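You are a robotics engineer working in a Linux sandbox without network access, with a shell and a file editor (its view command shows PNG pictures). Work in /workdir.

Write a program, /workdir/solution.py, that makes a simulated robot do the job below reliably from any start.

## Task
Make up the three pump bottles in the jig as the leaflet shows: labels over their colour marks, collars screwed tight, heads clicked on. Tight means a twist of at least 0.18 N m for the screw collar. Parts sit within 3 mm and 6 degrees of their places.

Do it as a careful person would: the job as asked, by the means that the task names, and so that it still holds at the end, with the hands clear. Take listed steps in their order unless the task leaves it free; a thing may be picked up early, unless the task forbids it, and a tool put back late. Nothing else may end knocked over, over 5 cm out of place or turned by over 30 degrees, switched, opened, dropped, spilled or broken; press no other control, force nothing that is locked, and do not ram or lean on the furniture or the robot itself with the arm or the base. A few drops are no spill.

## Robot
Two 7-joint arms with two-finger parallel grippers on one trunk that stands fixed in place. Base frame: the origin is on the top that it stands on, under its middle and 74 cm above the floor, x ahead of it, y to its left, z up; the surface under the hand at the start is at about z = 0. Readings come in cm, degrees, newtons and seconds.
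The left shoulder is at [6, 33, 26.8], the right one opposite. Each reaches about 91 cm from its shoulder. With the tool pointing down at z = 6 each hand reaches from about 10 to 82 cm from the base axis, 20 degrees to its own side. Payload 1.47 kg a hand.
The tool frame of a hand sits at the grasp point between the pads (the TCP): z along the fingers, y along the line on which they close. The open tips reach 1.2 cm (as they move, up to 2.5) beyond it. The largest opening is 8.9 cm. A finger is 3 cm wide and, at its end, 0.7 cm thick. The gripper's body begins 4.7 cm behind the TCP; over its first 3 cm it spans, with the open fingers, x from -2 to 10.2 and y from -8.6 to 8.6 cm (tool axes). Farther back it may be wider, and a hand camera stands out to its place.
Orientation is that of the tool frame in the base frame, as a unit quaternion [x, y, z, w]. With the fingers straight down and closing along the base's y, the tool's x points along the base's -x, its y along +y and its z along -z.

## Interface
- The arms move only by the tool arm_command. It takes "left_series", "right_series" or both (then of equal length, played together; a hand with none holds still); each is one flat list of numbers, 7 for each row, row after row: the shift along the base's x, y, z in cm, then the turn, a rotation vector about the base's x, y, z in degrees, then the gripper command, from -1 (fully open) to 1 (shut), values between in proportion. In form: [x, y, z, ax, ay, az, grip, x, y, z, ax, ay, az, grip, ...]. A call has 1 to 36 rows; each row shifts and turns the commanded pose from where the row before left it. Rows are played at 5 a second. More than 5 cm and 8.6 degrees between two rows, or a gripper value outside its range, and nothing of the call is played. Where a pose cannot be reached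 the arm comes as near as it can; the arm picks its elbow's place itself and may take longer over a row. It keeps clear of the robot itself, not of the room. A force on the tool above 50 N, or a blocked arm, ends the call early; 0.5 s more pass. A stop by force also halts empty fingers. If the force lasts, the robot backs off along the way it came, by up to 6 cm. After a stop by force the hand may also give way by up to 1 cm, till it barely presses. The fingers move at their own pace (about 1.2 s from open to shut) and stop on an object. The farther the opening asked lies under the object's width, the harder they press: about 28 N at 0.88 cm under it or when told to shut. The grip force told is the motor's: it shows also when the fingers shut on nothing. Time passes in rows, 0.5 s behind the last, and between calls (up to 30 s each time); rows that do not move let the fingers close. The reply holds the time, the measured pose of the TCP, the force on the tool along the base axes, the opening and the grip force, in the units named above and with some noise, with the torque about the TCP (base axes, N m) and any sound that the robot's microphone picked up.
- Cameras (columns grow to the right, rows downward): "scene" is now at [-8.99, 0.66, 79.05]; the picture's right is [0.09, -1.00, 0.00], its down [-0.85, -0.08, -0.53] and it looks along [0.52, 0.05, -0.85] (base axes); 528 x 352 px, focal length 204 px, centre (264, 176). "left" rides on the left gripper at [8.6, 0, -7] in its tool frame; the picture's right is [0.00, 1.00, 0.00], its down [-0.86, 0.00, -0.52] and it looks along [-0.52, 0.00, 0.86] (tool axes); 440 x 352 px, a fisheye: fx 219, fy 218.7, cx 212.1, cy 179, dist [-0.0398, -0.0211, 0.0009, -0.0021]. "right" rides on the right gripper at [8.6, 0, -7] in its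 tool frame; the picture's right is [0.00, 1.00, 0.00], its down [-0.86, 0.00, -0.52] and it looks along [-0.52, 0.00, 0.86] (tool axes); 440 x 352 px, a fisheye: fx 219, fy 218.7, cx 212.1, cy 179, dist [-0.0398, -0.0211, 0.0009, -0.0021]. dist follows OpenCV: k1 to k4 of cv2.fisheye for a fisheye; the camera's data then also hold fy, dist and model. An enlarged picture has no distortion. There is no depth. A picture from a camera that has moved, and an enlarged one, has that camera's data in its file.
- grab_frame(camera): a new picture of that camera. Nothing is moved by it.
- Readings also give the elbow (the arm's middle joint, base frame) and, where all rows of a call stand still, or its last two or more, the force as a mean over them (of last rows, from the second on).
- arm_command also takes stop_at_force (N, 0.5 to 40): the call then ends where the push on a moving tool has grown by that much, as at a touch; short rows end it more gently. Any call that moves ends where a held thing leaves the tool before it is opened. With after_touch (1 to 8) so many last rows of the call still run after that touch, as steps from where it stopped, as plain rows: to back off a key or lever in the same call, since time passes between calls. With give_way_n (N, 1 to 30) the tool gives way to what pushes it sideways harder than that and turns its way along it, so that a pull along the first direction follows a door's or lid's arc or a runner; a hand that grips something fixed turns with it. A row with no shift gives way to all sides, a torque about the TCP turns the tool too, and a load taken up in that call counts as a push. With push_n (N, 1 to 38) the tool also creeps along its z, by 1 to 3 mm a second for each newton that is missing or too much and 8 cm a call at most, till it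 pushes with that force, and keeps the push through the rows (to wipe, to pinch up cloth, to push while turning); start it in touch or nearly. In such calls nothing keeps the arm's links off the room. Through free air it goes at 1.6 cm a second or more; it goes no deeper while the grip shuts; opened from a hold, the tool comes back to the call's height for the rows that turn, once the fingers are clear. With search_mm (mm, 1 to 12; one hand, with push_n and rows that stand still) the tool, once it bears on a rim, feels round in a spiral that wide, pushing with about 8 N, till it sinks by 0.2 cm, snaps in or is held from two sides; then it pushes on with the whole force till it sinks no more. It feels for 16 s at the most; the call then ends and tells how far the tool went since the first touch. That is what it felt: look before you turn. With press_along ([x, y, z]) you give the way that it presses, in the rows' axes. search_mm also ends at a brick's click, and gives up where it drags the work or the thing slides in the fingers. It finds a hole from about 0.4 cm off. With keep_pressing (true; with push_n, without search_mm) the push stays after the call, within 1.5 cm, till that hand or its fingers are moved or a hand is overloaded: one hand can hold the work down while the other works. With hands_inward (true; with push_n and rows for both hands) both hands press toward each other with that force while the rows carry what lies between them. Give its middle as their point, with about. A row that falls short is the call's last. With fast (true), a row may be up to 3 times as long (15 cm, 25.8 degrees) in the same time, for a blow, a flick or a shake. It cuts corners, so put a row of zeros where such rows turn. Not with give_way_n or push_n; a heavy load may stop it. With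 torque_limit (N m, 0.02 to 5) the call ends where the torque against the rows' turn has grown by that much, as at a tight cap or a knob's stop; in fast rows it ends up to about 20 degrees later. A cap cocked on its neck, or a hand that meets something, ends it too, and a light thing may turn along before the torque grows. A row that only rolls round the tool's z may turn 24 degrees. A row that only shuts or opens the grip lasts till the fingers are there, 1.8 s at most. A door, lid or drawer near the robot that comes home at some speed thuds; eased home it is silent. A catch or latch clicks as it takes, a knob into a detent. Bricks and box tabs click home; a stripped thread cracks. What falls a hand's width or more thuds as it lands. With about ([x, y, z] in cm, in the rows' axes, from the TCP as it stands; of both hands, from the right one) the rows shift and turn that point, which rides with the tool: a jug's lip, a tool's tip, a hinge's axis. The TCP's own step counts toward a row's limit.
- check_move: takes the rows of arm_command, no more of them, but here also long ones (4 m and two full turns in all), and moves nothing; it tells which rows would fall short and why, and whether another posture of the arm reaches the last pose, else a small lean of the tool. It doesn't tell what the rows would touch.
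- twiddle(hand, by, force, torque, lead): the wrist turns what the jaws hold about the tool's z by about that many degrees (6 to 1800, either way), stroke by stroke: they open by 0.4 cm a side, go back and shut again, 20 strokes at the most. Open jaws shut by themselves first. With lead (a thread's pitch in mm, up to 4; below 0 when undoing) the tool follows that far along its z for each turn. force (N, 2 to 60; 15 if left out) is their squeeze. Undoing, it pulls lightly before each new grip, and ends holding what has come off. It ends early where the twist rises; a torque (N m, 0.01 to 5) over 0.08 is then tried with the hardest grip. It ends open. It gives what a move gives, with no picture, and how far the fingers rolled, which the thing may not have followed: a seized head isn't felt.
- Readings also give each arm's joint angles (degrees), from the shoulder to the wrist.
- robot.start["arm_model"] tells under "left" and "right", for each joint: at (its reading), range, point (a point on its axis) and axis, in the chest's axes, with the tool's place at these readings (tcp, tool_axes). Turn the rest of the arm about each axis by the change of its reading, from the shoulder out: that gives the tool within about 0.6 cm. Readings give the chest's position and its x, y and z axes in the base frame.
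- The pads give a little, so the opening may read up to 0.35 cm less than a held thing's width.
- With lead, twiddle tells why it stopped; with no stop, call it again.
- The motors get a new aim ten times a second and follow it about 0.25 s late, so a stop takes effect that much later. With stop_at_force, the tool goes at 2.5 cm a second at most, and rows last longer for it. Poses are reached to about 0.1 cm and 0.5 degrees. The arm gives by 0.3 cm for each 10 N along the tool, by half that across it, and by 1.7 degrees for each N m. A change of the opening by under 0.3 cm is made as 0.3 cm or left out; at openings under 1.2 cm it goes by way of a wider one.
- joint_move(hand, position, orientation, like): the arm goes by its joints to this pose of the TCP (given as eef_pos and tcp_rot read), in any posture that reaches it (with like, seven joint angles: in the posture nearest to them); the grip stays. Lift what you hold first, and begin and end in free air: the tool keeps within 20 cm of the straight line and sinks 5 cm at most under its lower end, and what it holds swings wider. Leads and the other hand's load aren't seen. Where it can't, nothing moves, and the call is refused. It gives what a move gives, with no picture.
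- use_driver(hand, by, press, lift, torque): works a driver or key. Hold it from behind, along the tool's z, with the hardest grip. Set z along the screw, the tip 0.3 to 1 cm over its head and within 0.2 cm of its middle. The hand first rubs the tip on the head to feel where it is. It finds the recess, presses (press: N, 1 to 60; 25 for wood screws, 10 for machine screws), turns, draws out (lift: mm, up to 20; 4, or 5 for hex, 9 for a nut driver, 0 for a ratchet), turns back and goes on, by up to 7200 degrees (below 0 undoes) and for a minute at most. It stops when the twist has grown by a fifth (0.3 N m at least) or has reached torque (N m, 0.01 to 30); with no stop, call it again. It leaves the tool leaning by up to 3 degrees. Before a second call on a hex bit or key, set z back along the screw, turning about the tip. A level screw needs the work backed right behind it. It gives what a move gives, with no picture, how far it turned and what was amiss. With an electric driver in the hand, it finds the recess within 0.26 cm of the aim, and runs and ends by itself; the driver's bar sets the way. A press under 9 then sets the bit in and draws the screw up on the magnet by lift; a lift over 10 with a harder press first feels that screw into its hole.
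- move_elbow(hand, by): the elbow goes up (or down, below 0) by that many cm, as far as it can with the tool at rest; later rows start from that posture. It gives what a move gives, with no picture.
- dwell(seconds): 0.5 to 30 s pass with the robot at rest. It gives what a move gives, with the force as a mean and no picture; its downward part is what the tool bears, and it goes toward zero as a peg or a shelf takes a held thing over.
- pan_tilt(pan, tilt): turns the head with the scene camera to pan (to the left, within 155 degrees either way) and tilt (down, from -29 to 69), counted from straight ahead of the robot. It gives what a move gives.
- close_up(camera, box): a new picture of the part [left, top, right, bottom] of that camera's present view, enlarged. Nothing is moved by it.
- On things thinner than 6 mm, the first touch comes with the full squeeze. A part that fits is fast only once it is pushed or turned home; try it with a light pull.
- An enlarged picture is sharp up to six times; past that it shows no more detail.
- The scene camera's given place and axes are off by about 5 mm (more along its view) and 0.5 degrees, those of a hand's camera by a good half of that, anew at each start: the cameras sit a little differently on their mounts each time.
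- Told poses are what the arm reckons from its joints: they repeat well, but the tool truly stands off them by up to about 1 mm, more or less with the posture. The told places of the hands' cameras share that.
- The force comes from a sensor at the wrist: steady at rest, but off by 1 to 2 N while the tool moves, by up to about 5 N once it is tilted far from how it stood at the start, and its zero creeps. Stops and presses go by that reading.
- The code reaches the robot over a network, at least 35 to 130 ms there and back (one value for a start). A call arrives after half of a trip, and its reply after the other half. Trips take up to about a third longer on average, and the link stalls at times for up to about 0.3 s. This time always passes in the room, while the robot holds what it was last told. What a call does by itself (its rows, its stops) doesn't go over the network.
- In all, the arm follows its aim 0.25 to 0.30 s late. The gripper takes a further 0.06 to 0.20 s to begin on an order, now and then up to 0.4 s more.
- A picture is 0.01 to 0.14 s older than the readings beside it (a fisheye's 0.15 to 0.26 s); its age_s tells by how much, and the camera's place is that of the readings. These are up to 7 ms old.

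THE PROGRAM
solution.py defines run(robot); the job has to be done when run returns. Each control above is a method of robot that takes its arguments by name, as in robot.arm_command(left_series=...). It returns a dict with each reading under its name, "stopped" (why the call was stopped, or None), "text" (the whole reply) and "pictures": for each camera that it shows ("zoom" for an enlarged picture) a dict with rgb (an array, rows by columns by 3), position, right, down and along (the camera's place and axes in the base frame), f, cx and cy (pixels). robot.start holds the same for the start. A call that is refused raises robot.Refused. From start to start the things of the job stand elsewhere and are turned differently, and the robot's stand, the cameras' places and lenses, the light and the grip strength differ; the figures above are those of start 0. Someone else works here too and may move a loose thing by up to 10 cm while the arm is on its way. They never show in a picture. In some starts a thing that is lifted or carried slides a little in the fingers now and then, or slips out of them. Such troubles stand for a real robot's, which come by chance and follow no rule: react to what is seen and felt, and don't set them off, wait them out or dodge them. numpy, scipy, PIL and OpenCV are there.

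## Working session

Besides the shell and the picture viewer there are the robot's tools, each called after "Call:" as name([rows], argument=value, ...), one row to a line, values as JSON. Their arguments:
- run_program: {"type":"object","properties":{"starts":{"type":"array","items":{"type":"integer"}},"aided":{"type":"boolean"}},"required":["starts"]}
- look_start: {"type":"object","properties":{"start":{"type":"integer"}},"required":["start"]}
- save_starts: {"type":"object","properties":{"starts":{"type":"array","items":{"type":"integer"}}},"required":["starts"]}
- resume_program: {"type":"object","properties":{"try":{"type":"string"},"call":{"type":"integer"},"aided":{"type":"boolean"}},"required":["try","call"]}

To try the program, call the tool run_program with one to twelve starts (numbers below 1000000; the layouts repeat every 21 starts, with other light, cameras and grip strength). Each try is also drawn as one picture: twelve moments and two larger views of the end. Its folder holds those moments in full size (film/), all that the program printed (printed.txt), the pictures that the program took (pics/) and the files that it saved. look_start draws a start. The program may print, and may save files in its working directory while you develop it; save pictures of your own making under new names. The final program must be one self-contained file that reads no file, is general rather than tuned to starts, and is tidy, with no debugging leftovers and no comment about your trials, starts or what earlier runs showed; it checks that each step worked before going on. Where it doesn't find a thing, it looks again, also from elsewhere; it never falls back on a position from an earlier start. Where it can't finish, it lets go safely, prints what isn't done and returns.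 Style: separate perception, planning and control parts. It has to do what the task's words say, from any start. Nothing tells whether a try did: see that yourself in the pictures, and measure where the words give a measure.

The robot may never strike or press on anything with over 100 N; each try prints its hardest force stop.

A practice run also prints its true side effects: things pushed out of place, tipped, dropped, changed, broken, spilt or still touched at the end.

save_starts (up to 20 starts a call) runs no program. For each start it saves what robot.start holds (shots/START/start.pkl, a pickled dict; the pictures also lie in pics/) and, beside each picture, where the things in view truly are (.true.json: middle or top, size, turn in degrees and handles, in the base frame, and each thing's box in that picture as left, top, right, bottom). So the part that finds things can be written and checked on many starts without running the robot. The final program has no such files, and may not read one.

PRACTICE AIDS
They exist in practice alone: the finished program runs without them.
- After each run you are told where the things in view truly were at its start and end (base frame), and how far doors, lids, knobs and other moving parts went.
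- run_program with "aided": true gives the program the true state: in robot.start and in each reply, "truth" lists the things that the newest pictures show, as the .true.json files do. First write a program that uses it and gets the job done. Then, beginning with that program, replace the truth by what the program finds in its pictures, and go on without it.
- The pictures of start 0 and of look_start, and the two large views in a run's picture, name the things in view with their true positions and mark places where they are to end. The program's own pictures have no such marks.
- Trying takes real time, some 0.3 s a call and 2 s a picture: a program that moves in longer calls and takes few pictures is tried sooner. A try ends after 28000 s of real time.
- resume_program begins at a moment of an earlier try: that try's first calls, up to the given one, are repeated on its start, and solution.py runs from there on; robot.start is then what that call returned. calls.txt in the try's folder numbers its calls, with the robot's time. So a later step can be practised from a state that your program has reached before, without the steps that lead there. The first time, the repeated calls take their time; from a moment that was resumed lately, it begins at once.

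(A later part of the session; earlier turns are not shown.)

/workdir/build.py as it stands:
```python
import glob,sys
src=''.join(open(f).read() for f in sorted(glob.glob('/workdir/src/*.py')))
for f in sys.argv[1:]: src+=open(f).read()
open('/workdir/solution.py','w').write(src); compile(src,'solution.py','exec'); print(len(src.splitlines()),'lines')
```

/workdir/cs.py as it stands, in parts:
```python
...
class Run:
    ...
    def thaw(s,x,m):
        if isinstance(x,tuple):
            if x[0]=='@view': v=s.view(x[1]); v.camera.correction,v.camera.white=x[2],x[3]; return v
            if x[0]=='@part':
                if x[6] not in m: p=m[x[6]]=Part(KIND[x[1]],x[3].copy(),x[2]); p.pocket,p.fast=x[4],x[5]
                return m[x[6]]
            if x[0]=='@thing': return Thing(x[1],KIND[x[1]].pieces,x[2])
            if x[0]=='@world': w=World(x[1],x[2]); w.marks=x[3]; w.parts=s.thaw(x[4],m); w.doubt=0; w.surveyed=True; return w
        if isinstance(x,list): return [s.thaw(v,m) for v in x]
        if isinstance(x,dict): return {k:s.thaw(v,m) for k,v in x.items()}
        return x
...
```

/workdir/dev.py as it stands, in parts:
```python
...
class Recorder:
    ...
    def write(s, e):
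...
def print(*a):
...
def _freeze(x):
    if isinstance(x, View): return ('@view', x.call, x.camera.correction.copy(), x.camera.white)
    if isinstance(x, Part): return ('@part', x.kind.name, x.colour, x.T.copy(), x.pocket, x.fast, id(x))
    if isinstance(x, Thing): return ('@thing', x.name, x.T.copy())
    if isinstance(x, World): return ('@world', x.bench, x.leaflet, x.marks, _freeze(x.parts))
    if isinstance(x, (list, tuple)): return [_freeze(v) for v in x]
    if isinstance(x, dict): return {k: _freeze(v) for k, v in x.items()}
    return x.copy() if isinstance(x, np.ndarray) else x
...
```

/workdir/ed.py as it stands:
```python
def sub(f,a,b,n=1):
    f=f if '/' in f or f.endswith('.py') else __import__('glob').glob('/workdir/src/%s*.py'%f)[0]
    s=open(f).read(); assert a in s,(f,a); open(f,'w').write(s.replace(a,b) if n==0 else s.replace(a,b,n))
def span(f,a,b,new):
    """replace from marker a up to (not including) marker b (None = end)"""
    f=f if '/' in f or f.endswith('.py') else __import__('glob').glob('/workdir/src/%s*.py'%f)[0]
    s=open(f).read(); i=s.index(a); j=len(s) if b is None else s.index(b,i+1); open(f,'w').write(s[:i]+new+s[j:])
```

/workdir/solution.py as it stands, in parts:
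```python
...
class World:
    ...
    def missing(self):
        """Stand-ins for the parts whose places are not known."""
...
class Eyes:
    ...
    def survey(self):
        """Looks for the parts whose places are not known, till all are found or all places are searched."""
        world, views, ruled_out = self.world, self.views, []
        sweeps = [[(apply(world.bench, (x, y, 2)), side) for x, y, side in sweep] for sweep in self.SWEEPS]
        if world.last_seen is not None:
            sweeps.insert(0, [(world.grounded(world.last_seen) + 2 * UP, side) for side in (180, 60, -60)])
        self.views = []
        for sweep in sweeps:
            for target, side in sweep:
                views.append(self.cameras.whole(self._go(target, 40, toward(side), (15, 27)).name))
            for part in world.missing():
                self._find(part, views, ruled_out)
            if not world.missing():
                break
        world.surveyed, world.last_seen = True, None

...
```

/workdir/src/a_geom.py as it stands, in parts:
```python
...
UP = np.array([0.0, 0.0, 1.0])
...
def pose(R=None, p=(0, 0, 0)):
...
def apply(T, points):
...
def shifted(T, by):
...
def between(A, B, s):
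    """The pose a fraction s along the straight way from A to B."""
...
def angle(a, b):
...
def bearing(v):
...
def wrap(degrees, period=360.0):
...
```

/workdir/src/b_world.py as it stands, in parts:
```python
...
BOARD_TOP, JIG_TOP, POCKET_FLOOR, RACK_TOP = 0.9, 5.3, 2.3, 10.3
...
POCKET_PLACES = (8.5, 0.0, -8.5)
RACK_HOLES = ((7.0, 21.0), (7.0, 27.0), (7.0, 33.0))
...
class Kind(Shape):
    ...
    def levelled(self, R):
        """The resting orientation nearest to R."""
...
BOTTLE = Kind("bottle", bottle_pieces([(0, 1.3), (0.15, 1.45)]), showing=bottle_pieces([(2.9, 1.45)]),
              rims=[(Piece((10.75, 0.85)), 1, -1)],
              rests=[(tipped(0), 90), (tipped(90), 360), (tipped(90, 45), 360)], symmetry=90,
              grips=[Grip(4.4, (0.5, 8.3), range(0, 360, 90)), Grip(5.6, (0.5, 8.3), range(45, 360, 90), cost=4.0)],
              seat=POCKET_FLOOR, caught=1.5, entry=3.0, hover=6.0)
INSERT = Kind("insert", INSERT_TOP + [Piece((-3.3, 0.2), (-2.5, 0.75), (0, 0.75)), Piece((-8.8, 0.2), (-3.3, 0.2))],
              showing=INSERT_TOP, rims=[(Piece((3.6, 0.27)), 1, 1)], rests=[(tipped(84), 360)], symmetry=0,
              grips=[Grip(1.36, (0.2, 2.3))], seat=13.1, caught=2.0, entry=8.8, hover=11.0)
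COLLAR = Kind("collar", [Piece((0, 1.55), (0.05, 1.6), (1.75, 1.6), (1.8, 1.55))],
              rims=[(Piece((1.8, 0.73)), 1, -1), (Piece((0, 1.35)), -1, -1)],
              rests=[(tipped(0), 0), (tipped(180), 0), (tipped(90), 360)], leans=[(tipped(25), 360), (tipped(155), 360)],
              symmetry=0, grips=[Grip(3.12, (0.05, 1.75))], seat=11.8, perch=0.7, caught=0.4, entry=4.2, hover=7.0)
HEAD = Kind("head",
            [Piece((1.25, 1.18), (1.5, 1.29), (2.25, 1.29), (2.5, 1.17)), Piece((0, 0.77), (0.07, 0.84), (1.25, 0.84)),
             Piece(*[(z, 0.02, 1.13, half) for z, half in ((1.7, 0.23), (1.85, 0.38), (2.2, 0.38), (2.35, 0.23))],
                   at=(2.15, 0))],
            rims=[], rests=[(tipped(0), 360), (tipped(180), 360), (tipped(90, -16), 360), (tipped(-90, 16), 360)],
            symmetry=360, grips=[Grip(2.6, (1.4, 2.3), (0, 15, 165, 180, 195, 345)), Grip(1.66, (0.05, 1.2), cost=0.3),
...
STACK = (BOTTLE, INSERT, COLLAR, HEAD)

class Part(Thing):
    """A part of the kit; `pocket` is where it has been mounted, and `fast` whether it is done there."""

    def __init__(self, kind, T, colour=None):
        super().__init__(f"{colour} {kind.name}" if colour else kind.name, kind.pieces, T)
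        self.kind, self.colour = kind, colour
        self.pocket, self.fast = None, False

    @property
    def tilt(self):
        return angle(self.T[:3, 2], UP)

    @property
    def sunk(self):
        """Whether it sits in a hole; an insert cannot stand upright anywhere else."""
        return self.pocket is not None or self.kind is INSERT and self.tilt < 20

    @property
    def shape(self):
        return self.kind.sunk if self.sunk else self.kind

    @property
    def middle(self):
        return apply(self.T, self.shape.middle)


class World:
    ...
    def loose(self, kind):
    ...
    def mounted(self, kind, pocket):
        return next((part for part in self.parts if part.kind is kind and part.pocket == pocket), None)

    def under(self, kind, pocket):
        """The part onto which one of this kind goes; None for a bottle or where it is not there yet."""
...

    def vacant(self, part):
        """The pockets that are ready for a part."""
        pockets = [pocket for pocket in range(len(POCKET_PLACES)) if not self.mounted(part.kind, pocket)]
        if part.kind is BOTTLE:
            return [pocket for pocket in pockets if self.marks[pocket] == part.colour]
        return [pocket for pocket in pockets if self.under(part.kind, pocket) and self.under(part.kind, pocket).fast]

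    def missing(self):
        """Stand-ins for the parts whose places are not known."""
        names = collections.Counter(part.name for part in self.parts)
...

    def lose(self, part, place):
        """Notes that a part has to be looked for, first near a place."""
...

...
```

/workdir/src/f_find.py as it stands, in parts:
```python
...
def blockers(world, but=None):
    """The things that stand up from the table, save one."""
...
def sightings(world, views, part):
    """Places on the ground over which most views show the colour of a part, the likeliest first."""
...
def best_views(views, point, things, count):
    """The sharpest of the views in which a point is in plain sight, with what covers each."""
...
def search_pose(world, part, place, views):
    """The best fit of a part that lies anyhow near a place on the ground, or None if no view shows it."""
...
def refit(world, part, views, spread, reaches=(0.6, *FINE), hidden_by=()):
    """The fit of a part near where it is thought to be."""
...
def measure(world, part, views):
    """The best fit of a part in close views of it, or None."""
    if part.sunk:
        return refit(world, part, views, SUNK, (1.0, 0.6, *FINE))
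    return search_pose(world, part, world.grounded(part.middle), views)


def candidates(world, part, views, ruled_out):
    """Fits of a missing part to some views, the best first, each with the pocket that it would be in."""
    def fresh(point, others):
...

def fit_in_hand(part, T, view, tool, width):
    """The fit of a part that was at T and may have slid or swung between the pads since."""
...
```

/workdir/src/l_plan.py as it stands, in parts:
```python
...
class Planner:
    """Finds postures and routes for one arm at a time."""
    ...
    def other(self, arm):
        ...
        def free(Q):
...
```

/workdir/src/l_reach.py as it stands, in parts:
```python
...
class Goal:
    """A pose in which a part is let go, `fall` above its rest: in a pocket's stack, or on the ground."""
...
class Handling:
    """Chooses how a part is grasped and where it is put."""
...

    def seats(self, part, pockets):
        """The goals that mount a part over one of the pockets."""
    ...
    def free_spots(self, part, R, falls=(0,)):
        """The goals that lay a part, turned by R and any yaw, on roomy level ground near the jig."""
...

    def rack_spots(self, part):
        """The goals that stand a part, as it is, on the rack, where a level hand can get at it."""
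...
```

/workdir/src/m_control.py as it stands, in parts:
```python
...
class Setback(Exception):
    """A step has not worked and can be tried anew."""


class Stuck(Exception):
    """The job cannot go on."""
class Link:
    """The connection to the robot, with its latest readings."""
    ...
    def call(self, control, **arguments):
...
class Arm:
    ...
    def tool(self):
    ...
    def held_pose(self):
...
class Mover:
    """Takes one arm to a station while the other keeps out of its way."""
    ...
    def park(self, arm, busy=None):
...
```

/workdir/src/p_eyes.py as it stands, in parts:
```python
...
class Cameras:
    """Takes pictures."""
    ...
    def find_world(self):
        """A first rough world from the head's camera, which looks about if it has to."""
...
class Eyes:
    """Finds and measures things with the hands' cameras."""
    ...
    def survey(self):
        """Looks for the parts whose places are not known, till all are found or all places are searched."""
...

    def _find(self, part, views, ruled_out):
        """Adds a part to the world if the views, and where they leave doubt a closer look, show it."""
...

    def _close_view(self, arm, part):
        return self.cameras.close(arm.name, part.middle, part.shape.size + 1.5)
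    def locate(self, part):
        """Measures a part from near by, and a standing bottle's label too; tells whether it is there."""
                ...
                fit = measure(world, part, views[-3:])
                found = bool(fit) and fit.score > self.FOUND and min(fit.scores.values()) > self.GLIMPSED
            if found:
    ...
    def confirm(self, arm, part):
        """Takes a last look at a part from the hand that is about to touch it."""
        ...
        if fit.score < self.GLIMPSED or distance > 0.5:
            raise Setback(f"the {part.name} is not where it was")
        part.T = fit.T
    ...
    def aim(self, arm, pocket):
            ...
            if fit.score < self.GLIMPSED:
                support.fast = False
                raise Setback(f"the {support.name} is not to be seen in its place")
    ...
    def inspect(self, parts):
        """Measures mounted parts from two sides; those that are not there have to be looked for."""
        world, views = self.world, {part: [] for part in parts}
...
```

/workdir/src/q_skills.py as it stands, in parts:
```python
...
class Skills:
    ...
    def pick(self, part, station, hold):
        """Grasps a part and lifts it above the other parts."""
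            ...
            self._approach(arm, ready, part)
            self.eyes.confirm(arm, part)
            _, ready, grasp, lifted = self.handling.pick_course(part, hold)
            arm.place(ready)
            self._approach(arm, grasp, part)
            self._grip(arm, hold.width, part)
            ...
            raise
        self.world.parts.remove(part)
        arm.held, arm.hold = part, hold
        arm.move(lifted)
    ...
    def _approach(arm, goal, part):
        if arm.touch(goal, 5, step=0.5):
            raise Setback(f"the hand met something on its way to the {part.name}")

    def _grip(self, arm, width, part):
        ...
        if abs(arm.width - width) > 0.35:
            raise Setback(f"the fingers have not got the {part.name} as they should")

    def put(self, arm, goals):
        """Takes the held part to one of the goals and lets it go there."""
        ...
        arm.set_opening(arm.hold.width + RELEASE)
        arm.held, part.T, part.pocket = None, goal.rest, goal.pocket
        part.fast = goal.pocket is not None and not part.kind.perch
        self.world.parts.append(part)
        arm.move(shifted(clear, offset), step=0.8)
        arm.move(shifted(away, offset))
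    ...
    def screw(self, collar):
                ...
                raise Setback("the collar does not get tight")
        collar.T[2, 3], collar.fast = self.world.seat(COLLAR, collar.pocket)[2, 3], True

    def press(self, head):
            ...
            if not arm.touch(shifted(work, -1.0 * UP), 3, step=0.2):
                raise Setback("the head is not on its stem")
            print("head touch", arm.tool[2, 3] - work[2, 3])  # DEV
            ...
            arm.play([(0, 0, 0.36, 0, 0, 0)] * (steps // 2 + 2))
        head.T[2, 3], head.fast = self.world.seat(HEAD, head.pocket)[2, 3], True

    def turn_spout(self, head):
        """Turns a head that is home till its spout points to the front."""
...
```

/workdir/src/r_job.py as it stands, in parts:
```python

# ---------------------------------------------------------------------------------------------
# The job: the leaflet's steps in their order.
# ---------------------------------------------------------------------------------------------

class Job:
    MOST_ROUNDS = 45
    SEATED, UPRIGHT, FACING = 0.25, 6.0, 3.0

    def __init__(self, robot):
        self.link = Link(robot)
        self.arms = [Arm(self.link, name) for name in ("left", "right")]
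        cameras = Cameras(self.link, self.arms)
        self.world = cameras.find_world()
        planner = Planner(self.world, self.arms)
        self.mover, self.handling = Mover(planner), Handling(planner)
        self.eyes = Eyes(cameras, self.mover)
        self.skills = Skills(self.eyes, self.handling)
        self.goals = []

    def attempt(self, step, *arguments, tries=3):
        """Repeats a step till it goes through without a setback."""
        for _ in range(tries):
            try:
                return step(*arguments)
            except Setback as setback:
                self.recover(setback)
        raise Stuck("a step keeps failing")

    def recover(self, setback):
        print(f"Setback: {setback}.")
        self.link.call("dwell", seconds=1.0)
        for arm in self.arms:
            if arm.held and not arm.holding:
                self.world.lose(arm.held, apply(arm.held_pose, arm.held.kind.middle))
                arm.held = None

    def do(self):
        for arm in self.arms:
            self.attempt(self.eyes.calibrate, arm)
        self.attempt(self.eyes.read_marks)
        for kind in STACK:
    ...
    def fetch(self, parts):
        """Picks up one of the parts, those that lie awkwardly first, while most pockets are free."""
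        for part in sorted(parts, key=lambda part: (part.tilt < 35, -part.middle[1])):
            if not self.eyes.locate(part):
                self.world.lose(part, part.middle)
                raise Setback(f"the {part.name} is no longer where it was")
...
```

```bash
cd /workdir; python3 - <<'E'
from ed import *
span('b_world','class Part(Thing)','    @property\n    def middle','''class Part(Thing):
    """A part of the kit. It is `propped` while it sits in a hole or on another part.

    `pocket` is where it has been mounted, `fast` whether the work on it is done there, and
    `checked` whether it has been seen to sit right.
    """

    def __init__(self, kind, T, colour=None, propped=False, pocket=None):
        super().__init__(f"{colour} {kind.name}" if colour else kind.name, kind.pieces, T)
        self.kind, self.colour, self.propped = kind, colour, propped
        self.pocket, self.fast, self.checked = pocket, False, False

    @property
    def tilt(self):
        return angle(self.T[:3, 2], UP)

    @property
    def shape(self):
        return self.kind.sunk if self.propped else self.kind

''')
span('b_world','    def vacant','    def missing','''    def covered(self, part):
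        """Whether the next part has been mounted on a mounted one."""
        return any(other.pocket == part.pocket and self.under(other.kind, other.pocket) is part for other in self.parts)

    def vacant(self, kind):
        """The pockets that are ready for a part of this kind."""
        return [pocket for pocket in range(len(POCKET_PLACES))
                if not self.mounted(kind, pocket) and (kind is BOTTLE or self.under(kind, pocket))]

    def suits(self, part, pocket):
        return part.colour in (None, self.marks[pocket])

''')
span('b_world','    def lose','    def seat','''    def unsettle(self, place):
        """Notes that the parts round a place may have moved: the loose ones have to be found anew."""
        near = [part for part in self.parts if math.dist(part.middle[:2], place[:2]) < 14]
        for part in near:
            part.checked = False
        self.parts = [part for part in self.parts if part not in near or part.pocket is not None]
        self.surveyed, self.last_seen = False, place

''')
sub('b_world','''        return next((part for part in self.parts if part.kind is kind and part.pocket == pocket), None)''','''        return next((part for part in self.parts if part.kind is kind and part.pocket == pocket), None)''')
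sub('f_find','    if part.sunk:\n','    if part.propped:\n')
span('f_find','def candidates','def fit_in_hand','''def candidates(world, wanted, views, ruled_out):
    """Parts like a missing one that some views may show, each with its score, the best first."""
    kind, found = wanted.kind, []
    taken = [part.middle for part in world.parts + ruled_out if part.name == wanted.name]

    def fresh(point):
        return all(math.dist(point[:2], other[:2]) > 1.5 for other in taken)

    holes = [(shifted(world.seat(kind, pocket), kind.perch * UP), pocket if world.suits(wanted, pocket) else None)
             for pocket in world.vacant(kind)]
    if kind is INSERT:
        holes += [(world.bench @ pose(None, (*hole, RACK_TOP)), None) for hole in RACK_HOLES]
    for T, pocket in holes:
        part = Part(kind, T, wanted.colour, True, pocket)
        if fresh(part.middle):
            fit = refit(world, part, best_views(views, part.middle, blockers(world), 4)[0], (0.3, 0.3, 0.1, 1, 1, 30))
            found.append((fit.score, Part(kind, fit.T, wanted.colour, True, pocket)))
    for place in [place for place in sightings(world, views, wanted) if fresh(place)][:4]:
        if not any(score > 0.5 for score, _ in found):
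            fit = search_pose(world, wanted, place, views)
            if fit and fresh(apply(fit.T, kind.middle)):
                found.append((fit.score, Part(kind, fit.T, wanted.colour)))
    return sorted(found, key=lambda item: -item[0])


''')
span('p_eyes','    def _find','    def _close_view','''    def _find(self, wanted, views, ruled_out):
        """Adds a missing part to the world if the views, and where they leave doubt a closer look, show it."""
        for score, part in candidates(self.world, wanted, views, ruled_out):
            print("candidate", part.name, round(score, 2), part.middle, part.pocket)  # DEV
            if score < self.GLIMPSED:
                return
            if score > self.SURE and part.pocket is None or self.locate(part):
                self.world.parts.append(part)
                return
            ruled_out.append(part)

''')
sub('p_eyes','''            raise Setback(f"the {part.name} is not where it was")''','''            raise Setback(f"the {part.name} is not where it was", part.middle)''')
sub('p_eyes','support.fast = False','support.checked = False')
sub('p_eyes','''                world.lose(part, part.middle)''','''                world.parts.remove(part)
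                raise Setback(f"the {part.name} is not in its place", part.middle)''')
sub('p_eyes','''"""Measures mounted parts from two sides; those that are not there have to be looked for."""''','''"""Measures mounted parts from two sides."""''')
sub('p_eyes','''                found = bool(fit) and''','''                print("locate", part.name, fit and (round(fit.score, 2), np.array(list(fit.scores.values())), apply(fit.T, part.kind.middle), round(angle(fit.T[:3, 2], UP))))  # DEV
                found = bool(fit) and''')
sub('m_control','''    """A step has not worked and can be tried anew."""
''','''    """A step has not worked and can be tried anew; things may have moved `near` some place."""

    def __init__(self, reason, near=None):
        super().__init__(reason)
        self.near = near
''')
sub('q_skills','''on its way to the {part.name}")''','''on its way to the {part.name}", part.middle)''')
sub('q_skills','''as they should")''','''as they should", part.middle)''')
sub('q_skills','''raise Setback("the head is not on its stem")''','''raise Setback("the head is not on its stem", head.middle)''')
sub('q_skills','''        arm.held, part.T, part.pocket = None, goal.rest, goal.pocket
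        part.fast = goal.pocket is not None and not part.kind.perch
        self.world.parts.append(part)
''','''        arm.held = None
        self.world.parts.append(Part(part.kind, goal.rest, part.colour, goal.pocket is not None, goal.pocket))
''')
sub('q_skills','''        collar.T[2, 3], collar.fast = self.world.seat(COLLAR, collar.pocket)[2, 3], True
''','')
sub('q_skills','''        head.T[2, 3], head.fast = self.world.seat(HEAD, head.pocket)[2, 3], True
''','')
sub('q_skills','''            self.eyes.confirm(arm, part)
        work[:2''','''            self.eyes.confirm(arm, part)
        work[:2''') if 0 else None
sub('q_skills','''        self.eyes.confirm(arm, part)
        work[:2, 3] = part.T[:2, 3]
        try:
''','''        self.eyes.confirm(arm, part)
        work[:2, 3] = part.T[:2, 3]
        try:
''')
sub('l_reach','    def rack_spots','''    def refuges(self, part, R):
        """The goals that lay down a part that is held turned by R, as near to a way of resting as can be."""
        rest, goals = part.kind.levelled(R), []
        for share in (0, 0.35, 0.6, 1):
            spots = self.free_spots(part, between(pose(rest), pose(R), share)[:3, :3], (0, 0.8))
            goals += [Goal(goal.rest, goal.fall, goal.cost + 6 * share) for goal in spots]
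        return sorted(goals, key=lambda goal: goal.cost)

    def rack_spots''')
open('src/r_job.py','w').write('''

# ---------------------------------------------------------------------------------------------
# The job: the leaflet's steps in their order.
# ---------------------------------------------------------------------------------------------

class Job:
    MOST_STEPS, MOST_REPEATS, MOST_SETBACKS = 160, 6, 40
    SEATED, UPRIGHT, FACING = 0.25, 6.0, 3.0

    def __init__(self, robot):
        self.link = Link(robot)
        self.arms = [Arm(self.link, name) for name in ("left", "right")]
        cameras = Cameras(self.link, self.arms)
        self.world = cameras.find_world()
        planner = Planner(self.world, self.arms)
        self.mover, self.handling = Mover(planner), Handling(planner)
        self.eyes = Eyes(cameras, self.mover)
        self.skills = Skills(self.eyes, self.handling)
        self.setbacks = collections.Counter()
        self.errands = []

    def do(self):
        for arm in self.arms:
            self.attempt(self.eyes.calibrate, arm)
        self.attempt(self.eyes.read_marks)
        if not any(self.attempt(self.advance) for _ in range(self.MOST_STEPS)):
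            raise Stuck("the work does not come to an end")

    def attempt(self, step, *arguments):
        """Repeats a step till it goes through, unless there are too many setbacks."""
        while True:
            try:
                return step(*arguments)
            except Setback as setback:
                self.take_stock(setback)
                self.setbacks[str(setback)] += 1
                if self.setbacks[str(setback)] > self.MOST_REPEATS or sum(self.setbacks.values()) > self.MOST_SETBACKS:
                    raise Stuck(str(setback)) from None

    def take_stock(self, setback):
        """Notes what a setback has made uncertain."""
        print(f"Setback: {setback}.")
        self.link.call("dwell", seconds=1.0)
        if setback.near is not None:
            self.world.unsettle(setback.near)
        for arm in self.arms:
            if arm.held and not arm.holding:
                self.world.unsettle(apply(arm.held_pose, arm.held.kind.middle))
                arm.held = None

    def advance(self):
        """Takes the next step of the job; tells whether none was left."""
        holder = next((arm for arm in self.arms if arm.held), None)
        if holder:
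            self.skills.put(holder, self.errands.pop() if self.errands else self.refuges(holder))
        elif not self.world.surveyed:
            self.eyes.survey()
        else:
            return not any(self.work_on(kind) for kind in STACK)
        return False

    def refuges(self, arm):
        return self.handling.refuges(arm.held, arm.held_pose[:3, :3])

    def work_on(self, kind):
        """Takes the next step with the parts of one kind; tells whether there was one."""
        world = self.world
        mounted = [part for part in world.parts if part.kind is kind and part.pocket is not None]
        perched = next((part for part in mounted if kind.perch and not part.fast), None)
        unchecked = [part for part in mounted if not part.checked and not world.covered(part)]
        if perched:
            self.fasten(perched)
        elif world.loose(kind):
            self.fetch(world.loose(kind))
        elif world.vacant(kind):
            world.surveyed = False
            raise Setback(f"one {kind.name} is not to be found")
        elif unchecked:
            self.check(unchecked)
        else:
            return False
        return True

    def fetch(self, parts):
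        """Picks up one of the parts, those that lie awkwardly first, while most pockets are free."""
        for part in sorted(parts, key=lambda part: (part.pocket is None and not part.propped, part.tilt < 35, -part.middle[1])):
            if not self.eyes.locate(part):
                raise Setback(f"the {part.name} is no longer where it was", part.middle)
            plan = self.handling.plan(part, [k for k in self.world.vacant(part.kind) if self.world.suits(part, k)])
            if plan:
                station, hold, goals = plan
                print("plan", part.name, part.T[:3, 3], round(part.tilt), station.arm.name, "cost %.1f w %.1f pitch %.0f" % (station.cost, hold.width, angle(hold.tool[:3, 2], -UP)), "mount" if goals[0].pocket is not None else "stage")  # DEV
                self.errands = [goals] * 2
                return self.skills.pick(part, station, hold)
        raise Setback(f"no {parts[0].kind.name} can be grasped")

    def fasten(self, part):
        """Screws a collar tight or presses a head home; where that fails, looks how the part sits."""
        try:
            (self.skills.screw if part.kind is COLLAR else self.skills.press)(part)
        except Setback:
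            self.check([part])
            raise
        part.T[2, 3] = self.world.seat(part.kind, part.pocket)[2, 3]
        part.fast, part.checked = True, False

    def check(self, parts):
        """Looks whether mounted parts sit as they should, and has those that do not done again."""
        self.eyes.inspect(parts)
        for part in parts:
            kind, seat = part.kind, self.world.seat(part.kind, part.pocket)
            rise, askew = part.T[2, 3] - seat[2, 3], abs(wrap(bearing(part.T[:3, 0]) - bearing(seat[:3, 0])))
            if rise > self.SEATED or part.tilt > self.UPRIGHT or kind is BOTTLE and askew > 45:
                print(f"The {part.name} does not sit right.")
                part.fast = False
                if not kind.perch or rise > kind.perch + kind.caught + self.SEATED or part.tilt > 2 * self.UPRIGHT:
                    part.pocket = None
            elif kind is HEAD and part.fast and askew > self.FACING:
                self.skills.turn_spout(part)
            else:
                part.checked = True

    def withdraw(self):
        """Lays down what is still held and takes the hands away."""
        for arm in sorted(self.arms * 3, key=lambda arm: not arm.held):
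            try:
                if arm.holding:
                    self.skills.put(arm, self.refuges(arm))
                if arm not in self.mover.resting:
                    self.mover.park(arm)
            except Setback as setback:
                self.take_stock(setback)

    def undone(self):
        """The names of the parts that are not known to be mounted as they should."""
        names = []
        for pocket, side in enumerate(("left", "middle", "right")):
            for kind in STACK:
                part = self.world.mounted(kind, pocket)
                if not part or kind.perch and not part.fast or not (part.checked or self.world.covered(part)):
                    names.append(f"the {side} {kind.name}")
        return names


def run(robot):
    try:
        job = Job(robot)
    except (Setback, Stuck) as reason:
        print(f"Nothing is done: {reason}.")
        return
    try:
        job.do()
    except Stuck as reason:
        print(f"Giving up: {reason}.")
    job.withdraw()
    print(f"Not done: {', '.join(job.undone())}." if job.undone() else "All three bottles are made up.")
''')
sub('r_job','(part.pocket is None and not part.propped, part.tilt < 35, -part.middle[1])','(part.tilt < 35, -part.middle[1])')
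sub('dev.py',"x.pocket, x.fast, id(x))","x.pocket, x.fast, id(x), x.propped)")
sub('cs.py',"p.pocket,p.fast=x[4],x[5]","p.pocket,p.fast=x[4],x[5]; p.propped=x[7] if len(x)>7 else (p.pocket is not None or p.kind is INSERT and p.tilt<20)")
E
grep -n "\.sunk\|\.lose\|vacant(" src/*.py; grep -n "def plan" -A8 src/l_reach.py | head -12; cat fake.py | head -60
```

```text
src/b_world.py:113:        self.name, self.pieces, self.sunk = name, pieces, Shape(showing or pieces, rims)
src/b_world.py:185:        return self.kind.sunk if self.propped else self.kind
src/b_world.py:227:    def vacant(self, kind):
src/f_find.py:112:             for pocket in world.vacant(kind)]
src/r_job.py:76:        elif world.vacant(kind):
src/r_job.py:90:            plan = self.handling.plan(part, [k for k in self.world.vacant(part.kind) if self.world.suits(part, k)])
254:    def plan(self, part, pockets):
255-        """The station and hold to grasp a part by, and the goals to take it to; or None."""
256-        best, least = None, math.inf
257-        for goals, steepest, left in self.choices(part, pockets):
258-            found = self.pick_station(part, goals, steepest) if least > self.GOOD_ENOUGH + left else None
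259-            if found and found[0].cost + left < least:
260-                best, least = (*found, goals), found[0].cost + left
261-        return best
262-
# kinematic dry run without pictures
from lib import *
import os
exec(open('dev.py').read())
class Fake:
    class Refused(Exception): pass
    def __init__(s,n):
        s.start=P(f'/workdir/shots/{n}/start.pkl'); T={}
        for c in ['scene','left','right']:
            for t in json.load(open(f'/workdir/shots/{n}/pics/000_{c}.true.json'))['things']: T[(t['name'],tuple(t['centre']))]=t
        s.start['truth']=list(T.values()); s.r=dict(s.start)
    def joint_move(s,hand,position,orientation,like):
        s.r.update({hand+'_eef_pos':position,hand+'_tcp_rot':orientation,hand+'_joint angles':like}); s.r['time']+=3; return dict(s.r)
    def dwell(s,seconds): return dict(s.r)
    def grab_frame(s,camera): return dict(s.r)
    def close_up(s,camera,box): return dict(s.r,pictures={'zoom':s.start['pictures'][camera]})
if __name__=='__main__':
    exec(open('gather.py').read()); Recorder.write=lambda s,e:None; _pack=lambda r:r
    for n in sys.argv[1:]: run(Fake(int(n)))
```

```bash
cd /workdir; python3 - <<'E'
from ed import *
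sub('r_job','''        """Picks up one of the parts, those that lie awkwardly first, while most pockets are free."""
        for part in sorted(parts, key=lambda part: (part.tilt < 35, -part.middle[1])):''','''        """Picks up one of the parts; first those that block a pocket or lie awkwardly."""
        for part in sorted(parts, key=lambda p: (not (p.kind is BOTTLE and p.propped), p.tilt < 35, -p.middle[1])):''')
sub('p_eyes','''        for sweep in sweeps:
            for target''','''        for sweep in itertools.takewhile(lambda _: world.missing(), sweeps):
            for target''')
sub('p_eyes','''            if not world.missing():
                break
''','')
E
python3 build.py dev.py; python3 -m pyflakes solution.py 2>&1 | head
```

```text
2431 lines
python3.13: No module named pyflakes
```

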